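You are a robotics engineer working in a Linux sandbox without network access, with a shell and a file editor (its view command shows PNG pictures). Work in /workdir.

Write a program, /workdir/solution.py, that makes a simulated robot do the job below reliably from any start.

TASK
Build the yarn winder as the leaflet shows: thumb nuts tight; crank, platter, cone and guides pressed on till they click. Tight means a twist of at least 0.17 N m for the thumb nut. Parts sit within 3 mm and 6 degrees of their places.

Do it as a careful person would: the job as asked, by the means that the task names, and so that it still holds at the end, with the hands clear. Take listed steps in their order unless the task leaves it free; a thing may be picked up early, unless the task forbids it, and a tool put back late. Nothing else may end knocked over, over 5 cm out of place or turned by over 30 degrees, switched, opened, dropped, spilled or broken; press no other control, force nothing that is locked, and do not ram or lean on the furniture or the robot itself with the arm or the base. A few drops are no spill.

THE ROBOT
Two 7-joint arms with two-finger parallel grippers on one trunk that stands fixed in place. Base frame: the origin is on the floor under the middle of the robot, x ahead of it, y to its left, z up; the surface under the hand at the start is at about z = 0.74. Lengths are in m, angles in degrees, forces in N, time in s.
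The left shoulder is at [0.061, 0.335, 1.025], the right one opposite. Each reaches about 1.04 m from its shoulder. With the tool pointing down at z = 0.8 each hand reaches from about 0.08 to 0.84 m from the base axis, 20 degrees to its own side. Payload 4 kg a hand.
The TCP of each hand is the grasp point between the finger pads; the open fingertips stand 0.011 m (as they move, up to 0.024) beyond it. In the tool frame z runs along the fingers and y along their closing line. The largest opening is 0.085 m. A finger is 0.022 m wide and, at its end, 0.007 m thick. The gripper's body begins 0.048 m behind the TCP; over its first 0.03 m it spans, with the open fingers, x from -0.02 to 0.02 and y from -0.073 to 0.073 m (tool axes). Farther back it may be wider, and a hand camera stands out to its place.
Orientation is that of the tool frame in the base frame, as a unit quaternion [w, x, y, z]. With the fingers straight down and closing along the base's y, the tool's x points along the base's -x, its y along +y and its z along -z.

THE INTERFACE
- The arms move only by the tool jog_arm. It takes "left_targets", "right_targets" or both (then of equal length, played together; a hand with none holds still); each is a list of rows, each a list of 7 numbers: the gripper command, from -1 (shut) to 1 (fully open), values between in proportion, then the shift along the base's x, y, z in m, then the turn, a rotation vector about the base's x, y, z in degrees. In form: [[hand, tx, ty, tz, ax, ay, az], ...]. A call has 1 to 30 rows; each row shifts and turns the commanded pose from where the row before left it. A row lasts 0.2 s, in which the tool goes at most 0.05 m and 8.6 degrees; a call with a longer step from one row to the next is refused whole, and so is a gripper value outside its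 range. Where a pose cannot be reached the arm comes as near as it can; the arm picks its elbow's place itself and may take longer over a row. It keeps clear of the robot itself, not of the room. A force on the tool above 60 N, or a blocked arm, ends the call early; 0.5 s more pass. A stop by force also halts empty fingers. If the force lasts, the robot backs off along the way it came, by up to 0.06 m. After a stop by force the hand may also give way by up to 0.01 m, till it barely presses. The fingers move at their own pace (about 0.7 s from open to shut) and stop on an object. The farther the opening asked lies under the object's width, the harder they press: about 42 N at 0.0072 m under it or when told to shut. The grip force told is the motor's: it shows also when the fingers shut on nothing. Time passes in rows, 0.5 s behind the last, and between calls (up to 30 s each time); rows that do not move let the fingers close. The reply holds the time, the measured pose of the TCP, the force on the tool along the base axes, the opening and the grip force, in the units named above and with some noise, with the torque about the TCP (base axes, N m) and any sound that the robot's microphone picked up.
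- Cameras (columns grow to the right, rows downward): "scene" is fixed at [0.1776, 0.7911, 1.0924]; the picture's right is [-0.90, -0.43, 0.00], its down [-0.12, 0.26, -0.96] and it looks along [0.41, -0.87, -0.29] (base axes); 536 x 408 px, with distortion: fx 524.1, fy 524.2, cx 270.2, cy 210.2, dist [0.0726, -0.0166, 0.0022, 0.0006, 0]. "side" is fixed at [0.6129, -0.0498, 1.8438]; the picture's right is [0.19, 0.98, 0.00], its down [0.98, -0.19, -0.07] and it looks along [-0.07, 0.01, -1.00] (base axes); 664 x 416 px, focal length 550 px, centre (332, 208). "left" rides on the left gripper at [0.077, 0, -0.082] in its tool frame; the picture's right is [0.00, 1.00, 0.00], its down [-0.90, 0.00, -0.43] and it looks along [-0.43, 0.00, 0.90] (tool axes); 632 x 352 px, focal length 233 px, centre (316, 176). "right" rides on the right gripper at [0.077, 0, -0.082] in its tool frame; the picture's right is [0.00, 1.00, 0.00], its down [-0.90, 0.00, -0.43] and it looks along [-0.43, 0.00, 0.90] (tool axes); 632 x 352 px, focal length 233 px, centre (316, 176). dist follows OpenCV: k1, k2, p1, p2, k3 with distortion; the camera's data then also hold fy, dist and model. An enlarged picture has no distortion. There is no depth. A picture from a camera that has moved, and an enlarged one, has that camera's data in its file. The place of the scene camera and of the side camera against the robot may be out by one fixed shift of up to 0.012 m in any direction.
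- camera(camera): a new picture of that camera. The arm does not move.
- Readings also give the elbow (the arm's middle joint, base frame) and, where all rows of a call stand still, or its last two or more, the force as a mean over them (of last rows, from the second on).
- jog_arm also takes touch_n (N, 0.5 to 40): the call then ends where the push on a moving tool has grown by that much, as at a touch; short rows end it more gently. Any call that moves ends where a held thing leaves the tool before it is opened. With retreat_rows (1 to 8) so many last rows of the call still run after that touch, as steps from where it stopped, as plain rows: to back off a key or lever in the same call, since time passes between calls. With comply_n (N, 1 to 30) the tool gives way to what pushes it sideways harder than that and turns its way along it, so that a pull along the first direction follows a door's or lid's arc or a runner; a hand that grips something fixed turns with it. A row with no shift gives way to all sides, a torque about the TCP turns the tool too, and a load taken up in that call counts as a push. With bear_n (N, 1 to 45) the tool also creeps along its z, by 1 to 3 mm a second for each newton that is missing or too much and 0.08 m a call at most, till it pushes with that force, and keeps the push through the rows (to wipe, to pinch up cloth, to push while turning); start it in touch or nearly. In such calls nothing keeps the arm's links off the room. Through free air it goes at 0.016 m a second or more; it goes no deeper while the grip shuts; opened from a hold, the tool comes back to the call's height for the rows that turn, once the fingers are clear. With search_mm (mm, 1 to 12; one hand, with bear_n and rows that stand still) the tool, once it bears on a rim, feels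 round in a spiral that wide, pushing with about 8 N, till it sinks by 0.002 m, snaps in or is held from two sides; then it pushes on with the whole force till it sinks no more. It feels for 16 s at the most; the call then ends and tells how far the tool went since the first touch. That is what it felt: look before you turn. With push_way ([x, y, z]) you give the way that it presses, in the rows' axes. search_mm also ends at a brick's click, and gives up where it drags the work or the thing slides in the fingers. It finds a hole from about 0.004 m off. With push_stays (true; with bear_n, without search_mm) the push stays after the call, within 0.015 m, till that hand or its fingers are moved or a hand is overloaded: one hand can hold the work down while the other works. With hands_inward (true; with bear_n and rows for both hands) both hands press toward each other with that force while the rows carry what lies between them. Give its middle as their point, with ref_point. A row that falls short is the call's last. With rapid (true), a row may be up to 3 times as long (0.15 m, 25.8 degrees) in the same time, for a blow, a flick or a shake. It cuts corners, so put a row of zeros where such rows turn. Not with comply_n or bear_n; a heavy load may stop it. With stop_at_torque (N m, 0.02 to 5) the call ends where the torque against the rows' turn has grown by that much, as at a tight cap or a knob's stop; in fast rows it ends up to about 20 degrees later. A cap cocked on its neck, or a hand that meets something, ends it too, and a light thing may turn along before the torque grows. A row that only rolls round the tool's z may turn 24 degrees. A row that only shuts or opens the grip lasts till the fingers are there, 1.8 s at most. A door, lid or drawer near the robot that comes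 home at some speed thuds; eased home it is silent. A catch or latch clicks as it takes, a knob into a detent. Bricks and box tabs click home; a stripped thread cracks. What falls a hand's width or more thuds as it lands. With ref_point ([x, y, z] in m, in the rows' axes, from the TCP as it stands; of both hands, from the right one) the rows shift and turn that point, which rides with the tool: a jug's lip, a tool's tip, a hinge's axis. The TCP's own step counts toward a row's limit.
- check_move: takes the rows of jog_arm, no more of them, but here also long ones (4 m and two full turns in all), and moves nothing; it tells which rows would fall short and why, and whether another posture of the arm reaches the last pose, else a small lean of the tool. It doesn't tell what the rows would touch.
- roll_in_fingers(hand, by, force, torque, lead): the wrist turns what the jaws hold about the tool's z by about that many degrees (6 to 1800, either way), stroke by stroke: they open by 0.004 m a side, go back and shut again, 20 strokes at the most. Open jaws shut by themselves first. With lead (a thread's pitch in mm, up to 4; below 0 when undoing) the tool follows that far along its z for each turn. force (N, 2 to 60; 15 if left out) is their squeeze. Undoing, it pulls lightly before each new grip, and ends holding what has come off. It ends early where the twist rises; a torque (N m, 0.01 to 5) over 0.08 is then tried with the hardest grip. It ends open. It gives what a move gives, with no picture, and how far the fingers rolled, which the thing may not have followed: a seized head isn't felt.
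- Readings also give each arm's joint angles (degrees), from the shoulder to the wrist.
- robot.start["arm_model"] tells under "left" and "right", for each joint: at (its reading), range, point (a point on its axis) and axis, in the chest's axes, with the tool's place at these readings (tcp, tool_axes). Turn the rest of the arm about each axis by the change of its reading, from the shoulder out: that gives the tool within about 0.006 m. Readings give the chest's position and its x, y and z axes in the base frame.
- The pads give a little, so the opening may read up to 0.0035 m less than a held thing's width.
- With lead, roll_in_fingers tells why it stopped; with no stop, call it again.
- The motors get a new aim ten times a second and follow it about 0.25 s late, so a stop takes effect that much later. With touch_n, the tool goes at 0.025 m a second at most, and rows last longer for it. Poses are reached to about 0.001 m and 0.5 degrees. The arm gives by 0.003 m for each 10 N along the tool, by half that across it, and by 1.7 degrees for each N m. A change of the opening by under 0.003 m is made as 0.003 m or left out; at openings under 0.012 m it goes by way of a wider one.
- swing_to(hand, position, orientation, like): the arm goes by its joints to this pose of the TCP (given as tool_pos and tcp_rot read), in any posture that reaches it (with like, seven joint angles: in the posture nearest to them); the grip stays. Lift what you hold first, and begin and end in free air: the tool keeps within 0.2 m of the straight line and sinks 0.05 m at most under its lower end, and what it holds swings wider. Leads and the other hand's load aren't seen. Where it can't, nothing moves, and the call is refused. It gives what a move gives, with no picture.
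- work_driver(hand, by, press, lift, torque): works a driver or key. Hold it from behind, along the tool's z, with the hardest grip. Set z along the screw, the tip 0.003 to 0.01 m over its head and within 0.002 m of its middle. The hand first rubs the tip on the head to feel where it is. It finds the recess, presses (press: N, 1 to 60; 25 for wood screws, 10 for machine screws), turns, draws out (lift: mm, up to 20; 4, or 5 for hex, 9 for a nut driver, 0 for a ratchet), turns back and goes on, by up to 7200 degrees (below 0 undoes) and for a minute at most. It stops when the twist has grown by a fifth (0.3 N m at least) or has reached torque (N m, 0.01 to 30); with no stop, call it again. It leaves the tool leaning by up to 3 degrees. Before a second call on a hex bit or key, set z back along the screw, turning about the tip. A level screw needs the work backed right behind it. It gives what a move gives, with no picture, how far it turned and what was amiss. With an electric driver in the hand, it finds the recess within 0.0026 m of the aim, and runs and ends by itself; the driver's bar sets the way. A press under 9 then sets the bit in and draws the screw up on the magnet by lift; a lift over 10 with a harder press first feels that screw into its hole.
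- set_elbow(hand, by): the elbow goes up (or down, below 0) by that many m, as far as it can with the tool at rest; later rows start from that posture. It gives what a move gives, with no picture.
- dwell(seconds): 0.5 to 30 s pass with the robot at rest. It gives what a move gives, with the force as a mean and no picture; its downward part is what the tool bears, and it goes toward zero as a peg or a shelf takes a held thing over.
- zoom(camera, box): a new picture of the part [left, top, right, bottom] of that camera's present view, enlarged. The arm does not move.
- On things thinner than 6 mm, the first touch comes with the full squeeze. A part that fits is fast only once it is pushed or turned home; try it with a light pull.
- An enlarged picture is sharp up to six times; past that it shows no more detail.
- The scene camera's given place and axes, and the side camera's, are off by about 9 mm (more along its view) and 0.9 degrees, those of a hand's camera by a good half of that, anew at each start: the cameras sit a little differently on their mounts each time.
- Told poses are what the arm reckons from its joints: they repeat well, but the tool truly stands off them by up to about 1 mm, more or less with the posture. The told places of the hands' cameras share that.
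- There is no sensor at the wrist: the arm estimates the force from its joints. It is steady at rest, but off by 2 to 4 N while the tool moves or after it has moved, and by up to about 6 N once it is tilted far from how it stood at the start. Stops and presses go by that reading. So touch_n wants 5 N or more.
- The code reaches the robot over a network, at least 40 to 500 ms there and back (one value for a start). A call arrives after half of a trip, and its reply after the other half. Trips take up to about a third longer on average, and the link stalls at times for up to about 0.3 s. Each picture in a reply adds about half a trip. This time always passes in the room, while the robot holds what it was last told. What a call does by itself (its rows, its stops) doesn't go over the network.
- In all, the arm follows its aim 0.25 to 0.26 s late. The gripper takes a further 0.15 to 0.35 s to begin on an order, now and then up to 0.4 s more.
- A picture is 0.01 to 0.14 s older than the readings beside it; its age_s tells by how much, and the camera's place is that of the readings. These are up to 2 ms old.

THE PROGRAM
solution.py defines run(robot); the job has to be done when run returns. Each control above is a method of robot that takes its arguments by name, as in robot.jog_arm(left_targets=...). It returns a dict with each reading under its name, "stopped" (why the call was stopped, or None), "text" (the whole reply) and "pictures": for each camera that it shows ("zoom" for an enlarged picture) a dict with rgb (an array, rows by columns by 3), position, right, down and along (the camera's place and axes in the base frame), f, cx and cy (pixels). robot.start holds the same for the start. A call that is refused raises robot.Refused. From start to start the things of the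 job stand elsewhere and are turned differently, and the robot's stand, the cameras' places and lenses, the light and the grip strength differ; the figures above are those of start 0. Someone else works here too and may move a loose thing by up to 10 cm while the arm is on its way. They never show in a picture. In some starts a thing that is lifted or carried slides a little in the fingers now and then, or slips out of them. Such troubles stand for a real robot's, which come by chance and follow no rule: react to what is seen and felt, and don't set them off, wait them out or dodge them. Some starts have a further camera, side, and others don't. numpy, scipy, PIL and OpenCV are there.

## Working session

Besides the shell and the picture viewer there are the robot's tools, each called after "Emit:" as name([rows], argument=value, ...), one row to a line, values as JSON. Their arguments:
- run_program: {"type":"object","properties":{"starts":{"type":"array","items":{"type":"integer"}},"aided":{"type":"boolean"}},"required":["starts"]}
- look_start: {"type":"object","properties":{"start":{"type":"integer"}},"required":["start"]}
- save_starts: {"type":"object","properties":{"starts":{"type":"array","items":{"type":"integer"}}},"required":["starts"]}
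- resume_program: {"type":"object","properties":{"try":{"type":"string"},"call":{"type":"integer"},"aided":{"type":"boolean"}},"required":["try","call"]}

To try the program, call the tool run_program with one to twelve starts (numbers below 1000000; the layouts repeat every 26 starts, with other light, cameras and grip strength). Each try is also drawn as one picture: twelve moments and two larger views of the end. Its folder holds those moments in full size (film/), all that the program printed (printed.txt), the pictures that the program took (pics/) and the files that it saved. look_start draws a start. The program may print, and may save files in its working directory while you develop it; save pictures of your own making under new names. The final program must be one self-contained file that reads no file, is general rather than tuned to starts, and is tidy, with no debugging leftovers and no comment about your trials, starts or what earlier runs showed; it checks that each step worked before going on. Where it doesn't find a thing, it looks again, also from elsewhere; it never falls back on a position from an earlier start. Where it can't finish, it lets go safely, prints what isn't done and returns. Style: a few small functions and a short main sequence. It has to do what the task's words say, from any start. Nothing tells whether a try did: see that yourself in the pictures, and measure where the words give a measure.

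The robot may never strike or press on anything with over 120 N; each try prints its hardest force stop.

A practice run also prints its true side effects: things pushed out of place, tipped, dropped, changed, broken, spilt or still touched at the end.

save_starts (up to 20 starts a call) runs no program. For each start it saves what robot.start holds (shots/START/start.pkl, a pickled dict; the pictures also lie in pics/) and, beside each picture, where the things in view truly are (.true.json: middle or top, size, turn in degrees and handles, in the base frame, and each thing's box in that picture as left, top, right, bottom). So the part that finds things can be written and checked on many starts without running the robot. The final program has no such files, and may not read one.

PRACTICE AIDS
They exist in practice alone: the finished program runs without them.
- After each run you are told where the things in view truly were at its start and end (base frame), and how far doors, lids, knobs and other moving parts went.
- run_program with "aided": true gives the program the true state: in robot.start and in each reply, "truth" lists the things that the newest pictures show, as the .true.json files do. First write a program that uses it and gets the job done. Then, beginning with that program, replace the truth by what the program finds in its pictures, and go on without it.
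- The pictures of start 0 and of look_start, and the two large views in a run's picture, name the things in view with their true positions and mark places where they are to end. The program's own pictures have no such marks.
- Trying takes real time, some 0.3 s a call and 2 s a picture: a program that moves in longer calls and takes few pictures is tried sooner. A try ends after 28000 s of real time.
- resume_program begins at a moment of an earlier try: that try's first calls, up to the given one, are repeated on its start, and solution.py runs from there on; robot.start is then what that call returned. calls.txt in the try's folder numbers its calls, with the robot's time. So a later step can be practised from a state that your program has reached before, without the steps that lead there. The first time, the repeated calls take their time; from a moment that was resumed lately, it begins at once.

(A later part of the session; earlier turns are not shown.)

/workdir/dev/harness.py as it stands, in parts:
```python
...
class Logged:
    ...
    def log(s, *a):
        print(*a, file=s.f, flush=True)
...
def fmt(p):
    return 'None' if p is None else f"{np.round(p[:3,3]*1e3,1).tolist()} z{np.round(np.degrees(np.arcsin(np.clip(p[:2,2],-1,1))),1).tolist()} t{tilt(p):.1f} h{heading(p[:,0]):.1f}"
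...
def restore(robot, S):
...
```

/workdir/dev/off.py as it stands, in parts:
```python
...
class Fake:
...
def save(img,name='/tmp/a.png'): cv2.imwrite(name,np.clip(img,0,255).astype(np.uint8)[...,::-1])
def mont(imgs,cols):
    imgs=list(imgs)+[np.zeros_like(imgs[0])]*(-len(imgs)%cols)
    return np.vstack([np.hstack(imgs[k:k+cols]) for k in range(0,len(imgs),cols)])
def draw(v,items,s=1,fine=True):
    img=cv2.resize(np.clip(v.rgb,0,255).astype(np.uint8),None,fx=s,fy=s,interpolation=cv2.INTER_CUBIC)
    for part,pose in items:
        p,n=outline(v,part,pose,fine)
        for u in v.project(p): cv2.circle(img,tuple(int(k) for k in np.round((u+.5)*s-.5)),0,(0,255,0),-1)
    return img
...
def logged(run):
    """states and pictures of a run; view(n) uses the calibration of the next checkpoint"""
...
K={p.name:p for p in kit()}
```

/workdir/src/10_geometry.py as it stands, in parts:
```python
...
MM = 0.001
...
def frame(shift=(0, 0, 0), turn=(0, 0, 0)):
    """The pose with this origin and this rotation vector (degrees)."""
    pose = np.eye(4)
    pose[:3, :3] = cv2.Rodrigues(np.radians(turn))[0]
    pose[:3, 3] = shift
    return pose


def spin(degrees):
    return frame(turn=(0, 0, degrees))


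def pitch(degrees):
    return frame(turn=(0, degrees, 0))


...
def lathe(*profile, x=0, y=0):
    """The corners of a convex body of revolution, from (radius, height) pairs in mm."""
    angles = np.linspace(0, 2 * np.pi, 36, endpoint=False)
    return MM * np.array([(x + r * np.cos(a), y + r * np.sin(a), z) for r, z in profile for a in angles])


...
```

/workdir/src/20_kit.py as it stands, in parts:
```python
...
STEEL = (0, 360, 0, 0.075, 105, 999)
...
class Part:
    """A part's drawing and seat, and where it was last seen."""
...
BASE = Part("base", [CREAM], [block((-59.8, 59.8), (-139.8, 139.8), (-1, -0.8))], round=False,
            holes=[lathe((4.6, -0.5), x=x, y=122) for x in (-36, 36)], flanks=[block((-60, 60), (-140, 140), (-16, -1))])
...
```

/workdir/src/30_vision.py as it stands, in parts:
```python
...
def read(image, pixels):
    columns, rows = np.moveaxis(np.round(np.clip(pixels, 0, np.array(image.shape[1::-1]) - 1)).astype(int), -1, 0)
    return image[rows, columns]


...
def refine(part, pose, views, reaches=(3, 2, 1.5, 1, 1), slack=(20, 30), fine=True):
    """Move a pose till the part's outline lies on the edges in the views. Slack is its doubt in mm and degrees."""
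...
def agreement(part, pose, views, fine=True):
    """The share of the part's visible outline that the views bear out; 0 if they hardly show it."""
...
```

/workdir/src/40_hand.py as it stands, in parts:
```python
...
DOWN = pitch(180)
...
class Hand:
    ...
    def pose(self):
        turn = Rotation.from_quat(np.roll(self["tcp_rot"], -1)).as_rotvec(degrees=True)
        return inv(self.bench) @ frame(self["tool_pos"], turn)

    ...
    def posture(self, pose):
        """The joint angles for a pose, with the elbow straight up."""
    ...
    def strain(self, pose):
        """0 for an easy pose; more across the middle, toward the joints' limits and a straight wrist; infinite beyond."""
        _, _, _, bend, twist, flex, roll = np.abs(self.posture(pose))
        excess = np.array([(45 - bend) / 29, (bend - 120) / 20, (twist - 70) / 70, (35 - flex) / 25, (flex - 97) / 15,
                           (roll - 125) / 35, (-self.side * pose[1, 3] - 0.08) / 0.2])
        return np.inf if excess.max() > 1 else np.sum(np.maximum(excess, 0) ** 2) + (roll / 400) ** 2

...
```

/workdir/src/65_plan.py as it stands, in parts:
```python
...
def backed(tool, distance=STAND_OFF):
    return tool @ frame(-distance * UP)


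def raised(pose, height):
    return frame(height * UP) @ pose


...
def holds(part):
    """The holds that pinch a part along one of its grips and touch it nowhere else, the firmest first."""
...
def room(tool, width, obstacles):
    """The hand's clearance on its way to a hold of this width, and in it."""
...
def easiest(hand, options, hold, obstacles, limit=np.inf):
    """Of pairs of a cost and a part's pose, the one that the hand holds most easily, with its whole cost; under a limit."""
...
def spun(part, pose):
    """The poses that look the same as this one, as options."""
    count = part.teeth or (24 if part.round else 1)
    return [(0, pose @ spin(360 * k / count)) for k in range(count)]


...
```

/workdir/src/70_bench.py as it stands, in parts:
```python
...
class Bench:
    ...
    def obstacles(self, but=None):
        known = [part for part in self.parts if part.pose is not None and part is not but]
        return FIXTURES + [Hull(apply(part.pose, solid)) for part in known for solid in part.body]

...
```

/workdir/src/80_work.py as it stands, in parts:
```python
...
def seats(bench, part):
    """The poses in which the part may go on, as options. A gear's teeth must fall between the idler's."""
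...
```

```bash
cd /workdir; cat > /tmp/t3.py <<'E'
exec(open('/workdir/dev/off.py').read())
def lean(h): return round(np.degrees(np.arctan2(h.pose[0,2],-h.pose[2,2])))
def dbg(b,part,goals):
    obs=b.obstacles(but=part)
    for hold in holds(part):
        out=[]
        for h in b.hands:
            c,_=easiest(h,spun(part,part.pose),hold,obs,100);d,_=easiest(h,goals,hold,obs,100)
            out+=[round(c,1),round(d,1)]
        if min(out[0],out[2])<100: print(hold.width,lean(hold),np.round(hold.pose[:3,3]*1e3),round(hold.cost,1),out)
S,P,view=logged('015_start2')
b=restore(Fake(None),S['setback small gear 0']);part=b.parts[1];b.parts[0].pose=b.parts[0].seat
part.pose=frame((-0.0396,0.1777,0.0062))@spin(97)@pitch(109)
dbg(b,part,seats(b,part))
print(sorted({(h.width,lean(h)) for h in holds(part)}))
S,P,view=logged('015_start0')
b=restore(Fake(None),S['surveyed']);part=b.parts[0];print(fmt(part.pose));dbg(b,part,seats(b,part))
print(sorted({(h.width,lean(h)) for h in holds(part)}))
for l in (10,20,30):
    t=frame(part.pose[:3,3]+(0,0,.015))@pitch(-l)@spin(180)@DOWN@frame((0,0,-.02));print(l,b.hands[0].posture(t).round(),b.hands[0].strain(t),b.hands[0].strain(raised(backed(t),.03)),room(t,21,b.obstacles(but=part)))
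E
python3 /tmp/t3.py
```

```text
14 90 [-20.   0.  35.] 2.0 [np.float64(0.7), 100, 100, 100]
14 -90 [20.  0. 35.] 2.0 [np.float64(0.6), 100, 100, 100]
14 100 [-20.   0.  31.] 2.2 [np.float64(0.4), 100, 100, 100]
14 100 [-18.   0.  32.] 2.2 [np.float64(0.7), 100, 100, 100]
14 -100 [20.  0. 31.] 2.2 [np.float64(0.4), 100, 100, 100]
14 -100 [18.  0. 32.] 2.2 [np.float64(0.6), 100, 100, 100]
14 110 [-17.   0.  29.] 2.3 [np.float64(0.5), 100, 100, 100]
14 -110 [17.  0. 29.] 2.3 [np.float64(0.5), 100, 100, 100]
14 110 [-19.   0.  28.] 2.4 [np.float64(0.2), 100, 100, 100]
14 -110 [19.  0. 28.] 2.4 [np.float64(0.2), 100, 100, 100]
14 80 [-22.   0.  39.] 3.5 [np.float64(0.8), 100, 100, 100]
14 -80 [22.  0. 39.] 3.5 [np.float64(0.6), np.float64(2.1), 100, np.float64(1.4)]
14 90 [-22.   0.  35.] 3.5 [np.float64(0.5), 100, 100, 100]
14 -90 [22.  0. 35.] 3.5 [np.float64(0.4), 100, 100, 100]
14 100 [-22.   0.  31.] 4.2 [np.float64(0.2), 100, 100, 100]
14 -100 [22.  0. 31.] 4.2 [np.float64(0.2), 100, 100, 100]
14 110 [-21.   0.  27.] 4.8 [np.float64(0.0), 100, 100, 100]
14 -110 [21.  0. 27.] 4.8 [np.float64(0.1), 100, 100, 100]
[(14, -110), (14, -100), (14, -90), (14, -80), (14, -70), (14, -60), (14, -50), (14, -40), (14, -30), (14, -20), (14, -10), (14, 0), (14, 10), (14, 20), (14, 30), (14, 40), (14, 50), (14, 60), (14, 70), (14, 80), (14, 90), (14, 100), (14, 110)]
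[202.3, 303.1, -20.6] z[13.5, 1.7] t13.6 h37.9
[(21, 0), (46.0, -170), (46.0, -160), (46.0, -150), (46.0, -140), (46.0, -130), (46.0, -120), (46.0, -110), (46.0, -100), (46.0, -90), (46.0, -80), (46.0, -70), (46.0, -60), (46.0, -50), (46.0, -40), (46.0, -30), (46.0, -20), (46.0, -10), (46.0, 0), (46.0, 10), (46.0, 20), (46.0, 30), (46.0, 40), (46.0, 50), (46.0, 60), (46.0, 70), (46.0, 80), (46.0, 90), (46.0, 100), (46.0, 110), (46.0, 120), (46.0, 130), (46.0, 140), (46.0, 150), (46.0, 160), (46.0, 170), (46.0, 180)]
10 [-6. 66.  0. 45.  1. 59. -6.] 0.00022986574299102997 0.001121265891120368 0.006827105070156797
20 [-6. 59.  0. 65.  3. 37. -8.] 0.00045045018742656805 0.00041703969421671283 0.0069360695495662116
30 [ -7.  55.   0.  79.  12.  16. -17.] 0.5753729401021457 0.31207393218505564 0.007090927949364206
```

View /workdir/runs/015_start10/film.png

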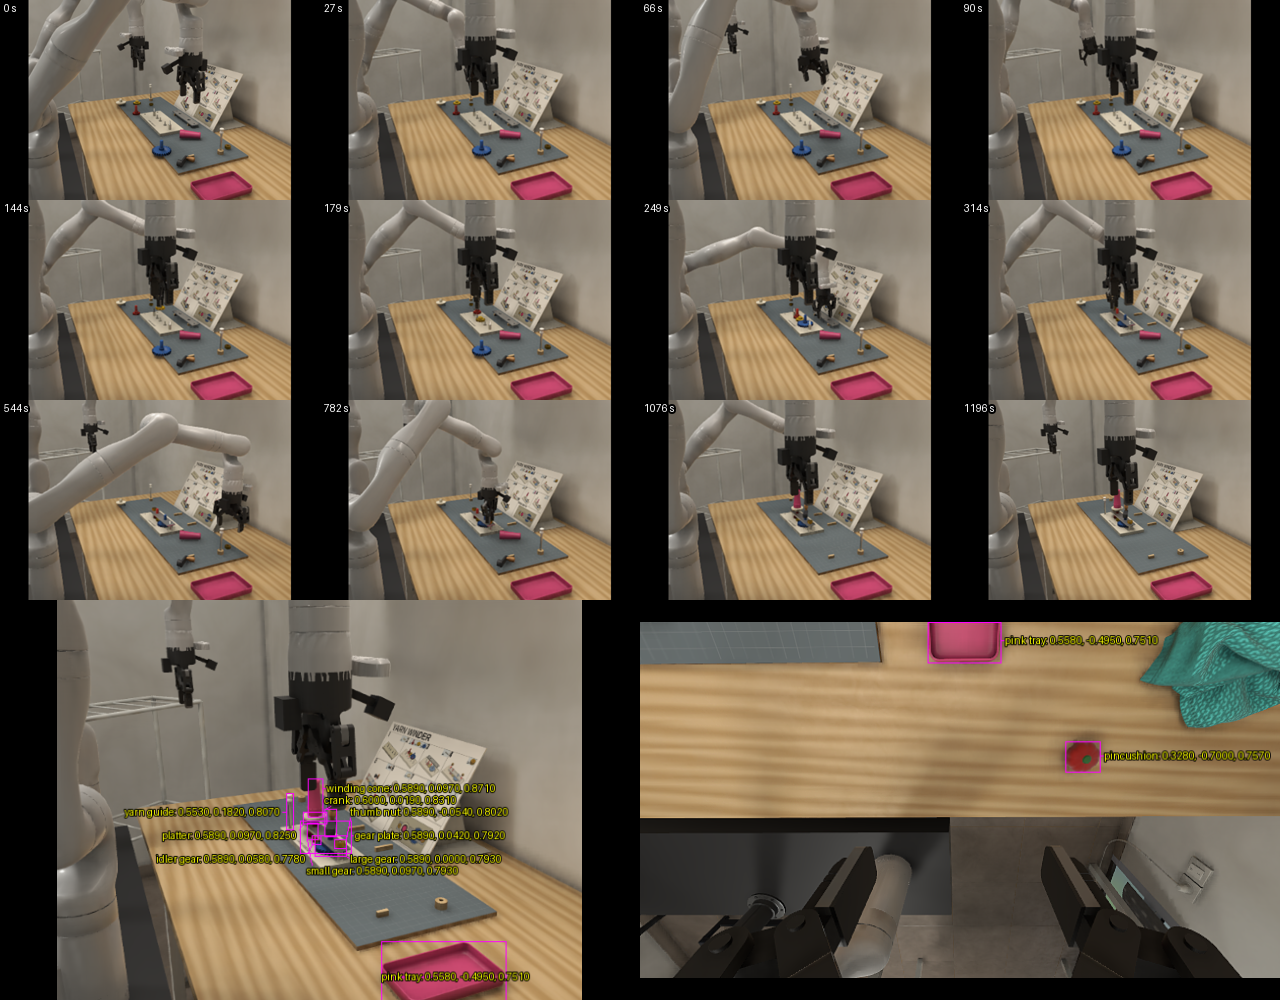

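```bash
cd /workdir; for s in 1 5 10; do echo "=== $s"; awk '/# plan/{printf "\n%s %s %s %s %s %s t%s:", $3,$4,$5,$6,$7,$8,$(NF-2)} /# short/{printf " S%s",$3} /# follow/{printf " f%s",$NF} /# base/{printf " B%s%s%s", $3,$4,$NF} /heard: snap/{printf " SNAP(%s)",$5} /heard: thud/{printf " THUD"} /roll_in/{printf " R"} /SETBACK/{printf " !!"}' runs/015_start$s/log.txt; echo; done
```

```text
=== 1

idler gear direct left 21 [-0.0, tt180.0: f0.96 f0.91 f0.91 B[0.7,-0.1,0.99 S-0.29 f0.91
small gear direct left 14 [-0.0, tt180.0: f0.96 f0.91 f0.89 B[0.2,-0.1,0.96 S-0.71 f0.89
large gear direct right 14 [-0.0, tt180.0: f0.96 f0.95 f0.94 B[-0.2,-0.1,0.97 S-0.22 f0.93
gear plate direct right 40 [-0.0, tt170.0: f0.99 f0.84 f0.85 B[0.2,-0.6,0.88 S1.22 f0.84
left thumb nut direct left 24.5 tt180.0: f0.88 f0.94 f0.91 B[-0.3,-0.1,0.96 S5.88 f0.89 R R R R f0.87
right thumb nut direct right 24.5 tt180.0: f0.6 !!
right thumb nut direct right 24.5 tt180.0: f0.89 f0.97 f0.89 B[-0.3,0.2,0.9 S5.66 f0.87 R R R R f0.86
crank direct right 67 [21.6, 13.8, tt110.0: f0.95 f1.0 f0.97 B[-0.3,0.0,0.77 S1.09 f0.81 SNAP(touch_n=20) f0.85
platter direct right 18 [-0.0, 0.0, tt180.0: f0.81 f0.79 f0.86 B[0.6,0.1,0.94 S2.08 SNAP(touch_n=32) f0.78
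winding cone direct right 32 [-18.7, tt100.0: f0.99 f0.93 !! !! !! !! !!
=== 5

idler gear direct left 21 [-0.0, tt180.0: f0.93 f0.86 THUD !!
idler gear direct left 21 [-0.0, tt180.0: f0.6 !!
idler gear direct left 21 [-0.0, tt180.0: f0.97 f0.86 !!
idler gear direct left 21 [-0.0, tt180.0: f0.93 f0.91 f0.88 B[0.7,0.7,1.0 S-1.1 f0.91
small gear direct left 14 [-0.0, tt180.0: f0.96 f0.9 f0.88 B[-0.3,-0.6,0.95 S-1.2 f0.92
large gear direct right 14 [-0.0, tt180.0: f0.94 f0.96 f0.93 B[0.3,0.4,0.95 S-0.17 f0.9
gear plate direct left 40 [0.0, tt160.0: f1.0 f0.97 f0.86 B[0.3,0.4,0.9 S0.49 f0.82
left thumb nut direct left 24.5 tt180.0: f0.89 f0.98 f0.95 B[0.2,-0.4,0.97 S10.28 S11.48 S11.28 S5.48 f0.91 R R R R f0.84
right thumb nut direct right 24.5 tt180.0: f0.88 f0.92 f0.9 B[-0.1,0.7,0.93 S11.09 S5.59 f0.88 R R R R f0.89
crank direct right 19.2 [45.4, 18.7, tt110.0: f0.97 !!
crank direct right 19.2 [45.4, 19.6, tt100.0: f0.88 f0.97 f0.96 B[0.4,-0.0,0.34 S1.66 f0.83 SNAP(touch_n=20) f0.86
platter direct left 18 [-0.0, 0.0, tt180.0: f0.85 f0.88 f0.79 B[-0.7,0.4,0.84 S1.89 SNAP(touch_n=20) f0.76
winding cone direct right 32 [-14.7, tt120.0: f1.0 f0.94 f0.84 B[0.5,0.5,0.64 S0.94 f0.85 SNAP(touch_n=20) f0.9
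far yarn guide direct left 16 tt180.0: f0.87 f0.96 f0.95 B[0.3,0.3,0.66 S-0.45 SNAP(touch_n=20) f0.81
near yarn guide direct right 16 tt170.0: f0.86 f0.93 f0.94 B[-0.4,-0.5,0.79 S-1.65 SNAP(touch_n=20) f0.81
=== 10

idler gear direct left 21 [-0.0, tt180.0: f0.98 f0.89 f0.91 B[0.1,-0.3,1.0 S-0.14 f0.92
small gear direct left 14 [-0.0, tt180.0: f0.97 f0.88 f0.87 B[0.3,-0.1,0.93 S6.04 S-0.36 f0.93
large gear direct right 14 [-0.0, tt180.0: f0.97 f0.98 f0.94 B[0.6,-0.0,0.95 S0.23 f0.92
gear plate direct left 40 [0.0, tt170.0: f0.99 f0.94 f0.89 B[-0.4,-0.1,0.86 S0.89 f0.81
left thumb nut direct left 24.5 tt180.0: f0.89 f0.91 f0.93 B[0.5,-0.0,0.94 S11.97 S13.37 S12.27 S6.37 f0.89 R R R R f0.83
right thumb nut direct right 24.5 tt180.0: f0.89 f0.92 f0.9 B[0.5,0.4,0.92 S13.4 S13.4 S13.3 S12.2 S6.4 f0.88 R R R R f0.87
crank stopover right 24 [0.0, 19.6, tt90.0: f0.9 f1.0 S-1.42 f0.96
crank direct right 19.2 [45.4, 19.9, tt90.0: f0.99 f0.92 f0.91 B[0.0,0.0,0.0 S0.09 f1.0 SNAP(touch_n=32) f0.84
platter direct left 18 [-0.0, 0.0, tt180.0: f0.85 f0.85 f0.84 B[0.2,0.5,0.86 S1.88 SNAP(touch_n=32) f0.82
winding cone direct right 32 [18.7, tt100.0: f0.99 f0.86 f0.92 B[-0.1,-0.4,0.65 S0.98 f0.85 SNAP(touch_n=32) f0.94
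far yarn guide direct left 16 tt180.0: f0.9 f0.99 f0.92 B[0.1,-0.4,0.67 S12.1 S12.3 S12.2 S0.4 SNAP(touch_n=20) f0.92
near yarn guide direct right 16 tt170.0: f0.87 f0.93 f0.92 B[-0.2,0.4,0.83 S12.08 S12.08 S12.18 S11.48 S12.08 S11.88 S12.08 S12.08 S11.98 S12.08 S12.18 S0.08 SNAP(touch_n=20) f0.89
```

```bash
cd /workdir; cat > /tmp/t4.py <<'E'
exec(open('/workdir/dev/off.py').read())
ims=[]
for run in ('015_start10','015_start1'):
    S,P,view=logged(run);L=open(f'runs/{run}/log.txt').read().split('\n')
    for i,l in enumerate(L):
        if '# follow platter' in l:
            j=i
            while 'zoom' not in L[j]: j-=1
            if 'gauge' in L[i-1]: continue
            n=int(L[j].split()[0]);v=view(n);import re
            x=[float(a) for a in re.findall(r'-?\d+\.\d+',l)]
            p=frame(np.array(x[:3])*MM,(-x[4],x[3],0));p=refine(K['platter'],p,[v]);print(n,fmt(p),agreement(K['platter'],p,[v]))
            ims.append(draw(v,[(K['platter'],p)],1))
save(mont(ims,2))
E
python3 /tmp/t4.py
```

```text
288 [-99.9, 370.5, -14.8] z[0.7, 1.0] t1.2 h0.9 0.8587683
306 [1.0, 36.6, 41.8] z[-0.1, -0.8] t0.8 h-0.7 0.7893835
280 [-129.9, 98.9, -23.8] z[-0.1, 0.6] t0.6 h-1.2 0.83269244
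298 [-0.1, 37.2, 41.7] z[0.6, 0.6] t0.8 h1.9 0.7644916
```

View /tmp/a.png

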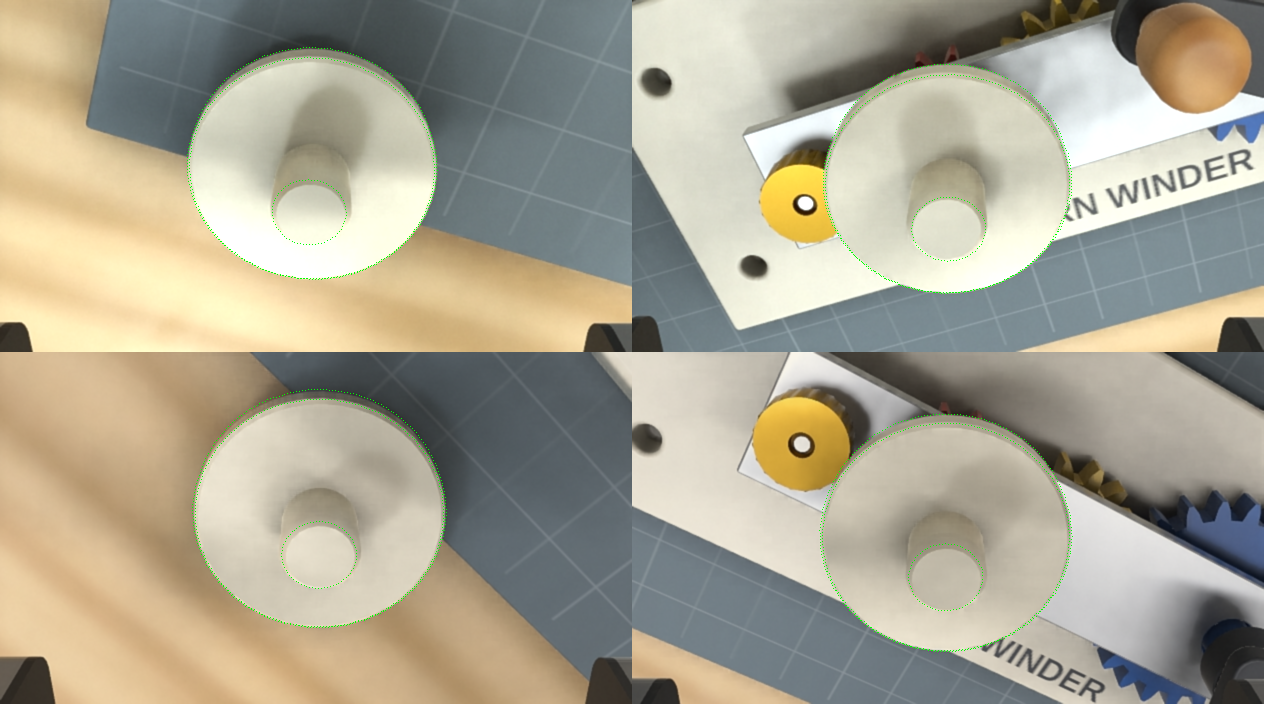

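```bash
cd /workdir; awk '/plan far yarn/{f=1} f' runs/015_start10/log.txt | grep -v "jog_arm.*rows=[1-9] \|touch_n=8 rows=13" | grep -v short | cut -c1-170 | head -60; grep -n "camera\|zoom" runs/015_start10/log.txt | awk -F'[: ]' '$2>100 && $2<200 {printf "%s%s ",$2,substr($3,1,1)}'
```

```text
   # plan far yarn guide direct left 16 [-0.0, 0.0, 107.2] z[0.0, 0.0] t180.0 h180.0 0.0
345 1044s swing_to r  -> [54.1, -213.0, 296.6] t0.7 h-68.6 F [0.9, 2.1, 0.8] T [-0.2, 0.35, 0.18] o85.1 g0  
346 1046s swing_to r  -> [-39.9, -437.4, 327.1] t0.9 h-78.6 F [-0.5, 0.0, 1.8] T [-0.05, 0.13, 0.02] o85.1 g0  
347 1048s swing_to r  -> [-228.7, -549.7, 308.6] t0.1 h-89.8 F [0.9, -1.3, -1.7] T [0.28, 0.13, 0.01] o85.1 g0  
348 1051s swing_to l  -> [-53.5, 431.1, 256.5] t0.5 h-87.0 F [-2.3, 0.5, 0.4] T [-0.08, -0.36, 0.01] o85.1 g0  
349 1053s swing_to l  -> [94.6, 374.5, 141.3] t0.2 h-84.2 F [-1.7, 0.4, 1.0] T [0.01, 0.03, -0.04] o85.1 g0  
   # confirm [94.7, 374.7, -15.9] z[-0.0, 0.0] t0.0 h-174.1
351 zoom l
   # follow far yarn guide [94.5, 374.7, -16.1] z[-0.0, -0.0] t0.0 h-170.9 0.9
354 1060s jog_arm l touch_n=8 rows=11 g-0.32 [0.0, 0.0, -30.0] [0.0, 0.0, 0.0] -> [94.7, 374.9, 90.6] t0.1 h-81.0 F [-1.3, 0.2, 0.5] T [0.13, -0.07, 0.07] o28.9 g0  
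357 zoom l
   # gauge [-0.3, -0.0, 106.9] z[-0.0, 0.1] t179.9 h179.9
   # follow far yarn guide [-2.2, -0.4, 107.3] z[0.7, 0.3] t179.2 h-179.9 0.99
358 1066s swing_to l  -> [37.0, 121.8, 140.9] t0.8 h-104.8 F [-0.2, 0.2, -0.1] T [0.19, 0.17, -0.05] o15.6 g41  
360 zoom l
   # gauge [-2.2, -0.4, 107.3] z[0.7, 0.3] t179.2 h-179.9
   # follow far yarn guide [-2.1, -0.3, 106.9] z[0.9, 0.2] t179.1 h-179.6 0.92
361 camera l
   # base [0.1, -0.4, -0.1] z[0.0, 0.0] t0.0 h-0.0 0.67
373 1091s jog_arm l touch_n=20 rows=30 g-1.00 [0.0, 0.0, -29.0] [0.0, 0.0, 0.0] -> [36.3, 122.5, 94.3] t1.3 h-104.3 F [1.4, 0.0, 0.8] T [0.09, -0.26, 0.01] o15.6 g42 hear
   # confirm [36.5, 122.3, -12.6] z[-0.4, 0.1] t0.4 h165.3
377 zoom l
   # follow far yarn guide [36.6, 122.1, -13.5] z[-0.4, 0.1] t0.4 h164.3 0.92
== checkpoint placed far yarn guide 377
   # plan near yarn guide direct right 16 [1.9, 0.0, 107.0] z[-10.0, 0.0] t170.0 h180.0 0.04
378 1099s swing_to l  -> [-230.8, 430.4, 309.3] t0.3 h-90.0 F [-0.8, -0.7, 0.0] T [0.29, -0.12, 0.02] o85.1 g0  
379 1102s swing_to r  -> [85.1, -377.4, 140.5] t9.9 h-84.1 F [1.5, 0.1, 0.1] T [-0.01, 0.19, -0.04] o85.1 g0  
   # confirm [95.6, -375.5, -16.1] z[0.0, -0.0] t0.0 h-174.1
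381 zoom r
   # follow near yarn guide [96.0, -375.1, -15.4] z[0.0, -0.0] t0.0 h-171.8 0.87
384 1110s jog_arm r touch_n=8 rows=10 g-0.32 [5.2, 0.7, -29.5] [0.0, 0.0, 0.0] -> [94.2, -375.3, 91.4] t10.0 h-81.7 F [0.4, -0.2, 1.8] T [0.21, 0.12, 0.01] o28.9 g0  
387 zoom r
   # gauge [-16.9, -0.1, 105.6] z[10.0, 0.1] t170.0 h-179.9
   # follow near yarn guide [-18.0, -1.3, 107.0] z[9.2, 0.7] t170.8 h-180.0 0.93
389 1118s swing_to r  -> [97.0, -117.0, 289.0] t9.3 h-63.2 F [-0.7, -0.2, 2.0] T [0.09, -0.16, 0.2] o15.6 g42  
390 1120s swing_to r  -> [-38.3, 119.9, 279.2] t9.2 h-44.8 F [2.2, -1.6, 0.8] T [0.25, 0.47, 0.28] o15.6 g42  
393 zoom r
   # gauge [-18.0, -1.3, 107.0] z[9.2, 0.7] t170.8 h-180.0
   # follow near yarn guide [-19.2, -0.9, 105.5] z[10.5, 0.5] t169.4 h180.0 0.92
394 camera r
   # base [-0.2, 0.4, -0.1] z[-0.0, 0.1] t0.1 h-0.1 0.83
430 1184s jog_arm r touch_n=20 rows=26 g-1.00 [0.1, -0.6, -25.9] [0.1, 0.3, 0.2] -> [-36.1, 124.3, 93.7] t11.3 h-44.8 F [-3.2, -5.3, 4.5] T [-0.09, 0.2, 0.23] o15.6 g42 h
   # confirm [-35.0, 125.8, -13.5] z[-0.4, -0.7] t0.8 h-134.7
434 zoom r
   # follow near yarn guide [-35.1, 122.8, -13.8] z[-0.4, -0.6] t0.8 h-139.3 0.89
== checkpoint placed near yarn guide 434
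436 1194s swing_to r  -> [4.3, -305.6, 271.6] t5.9 h-66.7 F [3.0, 1.8, 0.0] T [-0.43, 0.57, -0.01] o85.1 g0  
437 1196s swing_to r  -> [-228.3, -550.0, 309.2] t0.1 h-89.8 F [2.4, -0.8, 3.0] T [0.11, 0.33, 0.16] o85.1 g0  
== checkpoint end 437
105z 106c 112z 118z 124z 127z 128c 134z 137z 143z 146z 147c 162z 180z 186z 192z 195z 196c 
```

```bash
cd /workdir; cat > /tmp/t5.py <<'E'
exec(open('/workdir/dev/off.py').read())
S,P,view=logged('015_start10');ims=[]
STUD=Part('s',[STEEL],[lathe((3,28),(3,42),y=y) for y in (-114,78)])
for n,name in ((393,'near yarn guide'),(394,None),(360,'far yarn guide'),(146,'left thumb nut'),(195,'left thumb nut'),(196,None)):
    v=view(n);items=[(BASE,np.eye(4)),(STUD,np.eye(4))]
    if name:
        p=K[name];g=v.tool@frame((0,0,0))
        if 'guide' in name:
            hold=inv(frame((-.0192,-.0009,.1055),(0,10.5,0))@DOWN) if n==393 else inv(frame((-.0021,-.0003,.1069),(0,.9,0))@DOWN)
            q=refine(p,v.tool@hold,[v],(4,3,2,1.5,1,1),(5,5));print(n,fmt(q),agreement(p,q,[v]));items.append((p,q))
    ims.append(draw(v,items))
save(mont(ims,2))
E
python3 /tmp/t5.py
```

```text
393 [-46.5, 106.5, 9.7] z[-0.5, 0.3] t0.6 h-134.8 0.34195322
360 [36.6, 121.9, 8.4] z[0.1, 0.2] t0.2 h165.1 0.9199218
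```

View /tmp/a.png

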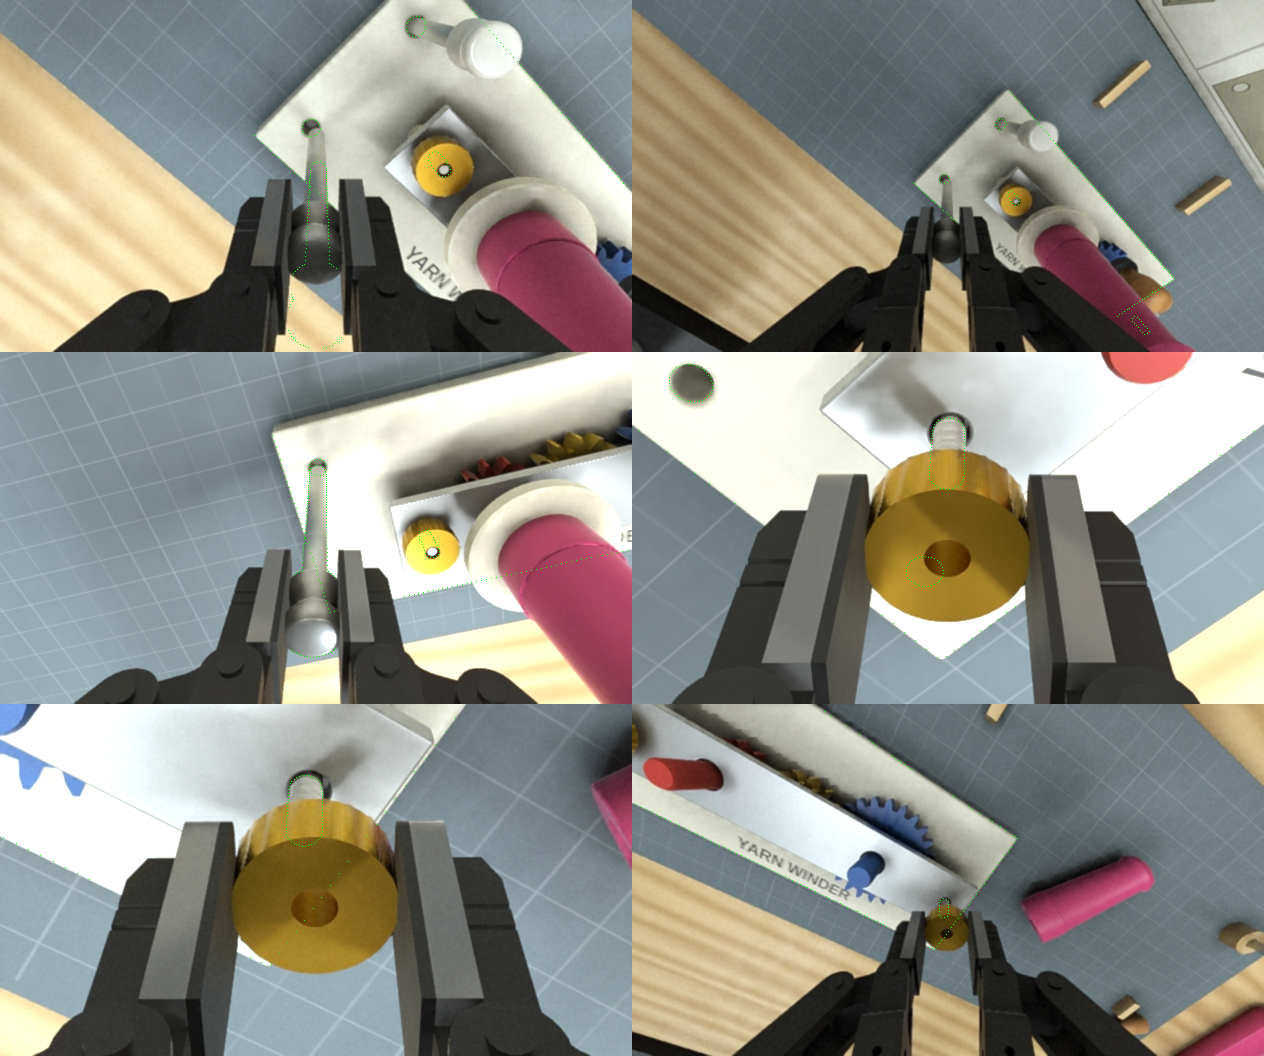

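```bash
cd /workdir; awk '$1>=193 && $1<=211 || $1>=392 && $1<=412' runs/015_start10/log.txt | grep "^[0-9]" | cut -c1-165; grep -A1 "^195 zoom" -A3 runs/015_start10/log.txt
```

```text
193 558s swing_to r  -> [0.9, -113.6, 106.5] t2.4 h-57.8 F [1.0, -2.8, -1.6] T [0.43, 0.28, -0.02] o24.9 g42  
194 560s jog_arm r rows=5 g-1.00 [0.0, 0.0, -25.0] [0.0, -0.0, -0.0] -> [0.5, -114.1, 81.2] t2.4 h-57.8 F [-1.0, -0.2, 1.8] T [-0.03, -0.29, 0.2] o24.9 g41  
195 zoom r
196 camera r
197 562s jog_arm r rows=3 g-1.00 [0.6, 0.3, -3.9] [0.1, 0.2, -1.7] -> [0.6, -113.6, 77.1] t2.2 h-59.2 F [0.4, -0.6, 2.4] T [0.15, 0.15, 0.3] o24.9 g42  
198 565s jog_arm r touch_n=8 rows=15 g-1.00 [0.0, 0.0, -21.0] [0.0, 0.0, 0.0] -> [0.3, -113.8, 72.7] t2.2 h-59.2 F [-0.6, 0.0, 2.9] T [-0.1, 0.12, 0.23] o24.9 g42 st
199 566s jog_arm r rows=2 g-1.00 [0.0, 0.0, 4.6] [0.0, 0.0, 0.0] -> [0.2, -113.9, 77.2] t2.2 h-59.2 F [0.4, -0.2, 0.9] T [0.1, 0.21, 0.07] o24.9 g42  
200 567s jog_arm r rows=2 g-1.00 [1.4, 0.1, 0.0] [-0.3, -0.1, -0.1] -> [2.1, -113.8, 77.0] t2.1 h-59.2 F [-0.5, -0.4, 0.5] T [0.15, 0.1, -0.05] o24.9 g42  
201 570s jog_arm r touch_n=8 rows=15 g-1.00 [0.0, 0.0, -21.0] [0.0, 0.0, 0.0] -> [1.9, -113.9, 72.7] t2.1 h-59.2 F [-0.8, 0.3, 0.7] T [-0.12, 0.0, 0.22] o24.9 g42 st
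202 571s jog_arm r rows=2 g-1.00 [0.0, 0.0, 4.6] [0.0, 0.0, 0.0] -> [1.8, -113.9, 77.1] t2.1 h-59.2 F [-1.0, 0.9, -2.0] T [-0.14, -0.04, 0.27] o24.9 g42  
203 572s jog_arm r rows=2 g-1.00 [-0.8, 1.3, 0.0] [0.4, 0.1, -0.0] -> [1.3, -112.8, 77.1] t2.2 h-59.2 F [-1.5, 0.1, -1.8] T [0.02, -0.25, 0.11] o24.9 g42  
204 574s jog_arm r touch_n=8 rows=15 g-1.00 [0.0, 0.0, -21.0] [0.0, 0.0, 0.0] -> [1.3, -112.7, 72.6] t2.2 h-59.2 F [-1.6, 0.4, 1.5] T [-0.09, -0.36, 0.13] o24.9 g42 
205 575s jog_arm r rows=2 g-1.00 [0.0, 0.0, 4.7] [0.0, 0.0, 0.0] -> [1.5, -112.2, 77.2] t2.2 h-59.1 F [-1.1, -0.4, 0.1] T [-0.05, -0.03, 0.08] o24.9 g42  
206 576s jog_arm r rows=2 g-1.00 [-1.5, 0.1, 0.0] [-0.3, -0.1, -0.1] -> [-0.8, -112.5, 77.5] t2.2 h-59.2 F [-0.9, -0.8, 0.5] T [0.21, 0.12, 0.09] o24.9 g42  
207 579s jog_arm r touch_n=8 rows=15 g-1.00 [0.0, 0.0, -21.0] [0.0, 0.0, 0.0] -> [-0.7, -112.6, 71.5] t2.3 h-59.1 F [0.8, -1.5, 2.7] T [0.2, 0.24, 0.1] o24.9 g42 sto
208 580s jog_arm r rows=2 g-1.00 [0.0, 0.0, 5.8] [0.0, 0.0, 0.0] -> [-0.8, -112.2, 78.1] t2.3 h-59.1 F [0.7, -0.1, -1.3] T [-0.1, 0.12, 0.08] o24.9 g42  
209 581s jog_arm r rows=2 g-1.00 [-0.2, -1.1, 0.0] [0.1, 0.3, -0.2] -> [-1.0, -113.3, 77.7] t2.0 h-59.7 F [0.2, 0.6, -0.3] T [-0.07, 0.23, -0.05] o24.9 g42  
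210 584s jog_arm r touch_n=8 rows=15 g-1.00 [0.0, 0.0, -21.0] [0.0, 0.0, 0.0] -> [-1.4, -113.4, 65.7] t2.0 h-59.7 F [0.7, 1.4, 2.7] T [-0.32, 0.33, 0.04] o24.3 g42 s
211 586s jog_arm r rows=2 g-0.12 [0.0, 0.0, 0.0] [0.0, 0.0, 0.0] -> [-0.5, -113.7, 65.6] t2.0 h-59.7 F [1.4, 1.7, 1.5] T [-0.31, 0.49, 0.1] o37.6 g0  
392 1124s jog_arm r rows=5 g-1.00 [0.0, 0.0, -25.0] [0.0, 0.0, 0.0] -> [-35.7, 122.2, 116.3] t9.1 h-44.8 F [0.8, 1.0, 0.7] T [-0.33, 0.06, 0.09] o15.6 g42  
393 zoom r
394 camera r
395 1126s jog_arm r rows=3 g-1.00 [-0.8, -0.4, -5.4] [1.1, -0.8, -0.1] -> [-36.6, 121.7, 110.8] t10.4 h-44.8 F [1.8, -0.3, 2.6] T [0.15, 0.46, 0.06] o15.6 g42  
396 1128s jog_arm r touch_n=8 rows=13 g-1.00 [0.0, 0.0, -19.0] [0.0, 0.0, 0.0] -> [-36.4, 122.1, 107.3] t10.4 h-44.8 F [1.9, -1.1, 2.9] T [0.2, 0.27, 0.17] o15.6 g42
397 1130s jog_arm r rows=2 g-1.00 [0.0, 0.0, 3.9] [0.0, 0.0, 0.0] -> [-36.3, 121.8, 111.3] t10.4 h-44.8 F [1.6, -0.6, 0.6] T [0.11, 0.26, 0.11] o15.6 g42  
398 1131s jog_arm r rows=2 g-1.00 [1.4, -0.3, 0.0] [0.2, 0.0, -0.2] -> [-34.6, 121.2, 111.0] t10.9 h-45.3 F [1.4, 0.7, 1.7] T [-0.08, 0.05, 0.0] o15.6 g42  
399 1133s jog_arm r touch_n=8 rows=13 g-1.00 [0.0, 0.0, -19.0] [0.0, 0.0, 0.0] -> [-34.9, 121.7, 107.3] t10.8 h-45.3 F [-0.2, -0.6, 3.0] T [0.07, -0.07, 0.2] o15.6 g
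400 1134s jog_arm r rows=2 g-1.00 [0.0, 0.0, 3.9] [0.0, 0.0, 0.0] -> [-35.2, 121.6, 111.3] t10.8 h-45.3 F [-0.6, -1.2, 1.0] T [-0.08, 0.0, 0.15] o15.6 g42  
401 1135s jog_arm r rows=2 g-1.00 [-0.8, 1.2, 0.0] [-0.1, 0.2, 0.3] -> [-35.2, 122.4, 111.5] t10.7 h-44.8 F [0.3, -1.1, 2.1] T [0.35, 0.07, 0.02] o15.6 g42  
402 1138s jog_arm r touch_n=8 rows=13 g-1.00 [0.0, 0.0, -19.0] [0.0, 0.0, 0.0] -> [-35.6, 122.5, 107.4] t10.7 h-44.8 F [0.8, -1.2, 4.6] T [0.19, 0.13, 0.14] o15.6 g4
403 1139s jog_arm r rows=2 g-1.00 [0.0, 0.0, 3.8] [0.0, 0.0, 0.0] -> [-36.0, 122.2, 110.9] t10.7 h-44.8 F [1.2, -1.3, 1.0] T [0.13, 0.03, 0.1] o15.6 g42  
404 1140s jog_arm r rows=2 g-1.00 [-1.4, 0.4, 0.0] [-0.4, -0.2, -0.3] -> [-36.8, 123.1, 110.6] t10.4 h-45.3 F [0.5, 0.8, 0.2] T [-0.04, 0.1, 0.19] o15.6 g42  
405 1142s jog_arm r touch_n=8 rows=13 g-1.00 [0.0, 0.0, -19.0] [0.0, 0.0, 0.0] -> [-36.9, 123.1, 106.7] t10.3 h-45.4 F [-0.6, 0.2, 1.0] T [-0.16, 0.28, 0.21] o15.6 g
406 1143s jog_arm r rows=2 g-1.00 [0.0, 0.0, 4.5] [0.0, 0.0, 0.0] -> [-36.8, 123.2, 111.8] t10.4 h-45.3 F [1.3, -1.0, -0.5] T [0.12, 0.24, 0.22] o15.6 g42  
407 1144s jog_arm r rows=2 g-1.00 [-0.7, -1.3, 0.0] [0.3, -0.1, 0.3] -> [-37.9, 121.6, 112.3] t10.4 h-44.8 F [0.8, -0.4, -0.7] T [0.0, 0.04, 0.02] o15.6 g41  
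408 1147s jog_arm r touch_n=8 rows=13 g-1.00 [0.0, 0.0, -19.0] [0.0, 0.0, 0.0] -> [-37.4, 122.0, 107.3] t10.4 h-44.8 F [1.4, -0.8, 2.3] T [-0.01, 0.23, 0.11] o15.6 g
409 1148s jog_arm r rows=2 g-1.00 [0.0, 0.0, 3.9] [0.0, 0.0, 0.0] -> [-37.9, 121.3, 110.8] t10.9 h-44.8 F [0.5, 0.0, -0.9] T [0.11, 0.03, 0.13] o15.6 g42  
410 1149s jog_arm r rows=2 g-1.00 [0.4, -1.3, 0.0] [0.3, 0.1, -0.2] -> [-37.3, 120.3, 111.3] t10.9 h-44.8 F [0.6, 0.2, -1.3] T [-0.16, 0.08, 0.18] o15.6 g42  
411 1151s jog_arm r touch_n=8 rows=13 g-1.00 [0.0, 0.0, -19.0] [0.0, 0.0, 0.0] -> [-37.4, 120.2, 107.1] t10.8 h-44.8 F [1.2, 0.1, 1.3] T [0.09, 0.15, 0.01] o15.6 g42
412 1152s jog_arm r rows=2 g-1.00 [0.0, 0.0, 4.1] [0.0, 0.0, 0.0] -> [-37.5, 120.3, 111.9] t10.9 h-44.8 F [1.1, 0.0, 0.3] T [-0.1, 0.23, 0.08] o15.6 g42  
195 zoom r
   # gauge [-1.8, -0.1, 31.4] z[2.3, 0.3] t177.7 h-177.5
   # follow right thumb nut [-1.7, -0.1, 31.3] z[2.1, 0.1] t177.9 h-179.2 0.9
196 camera r
```

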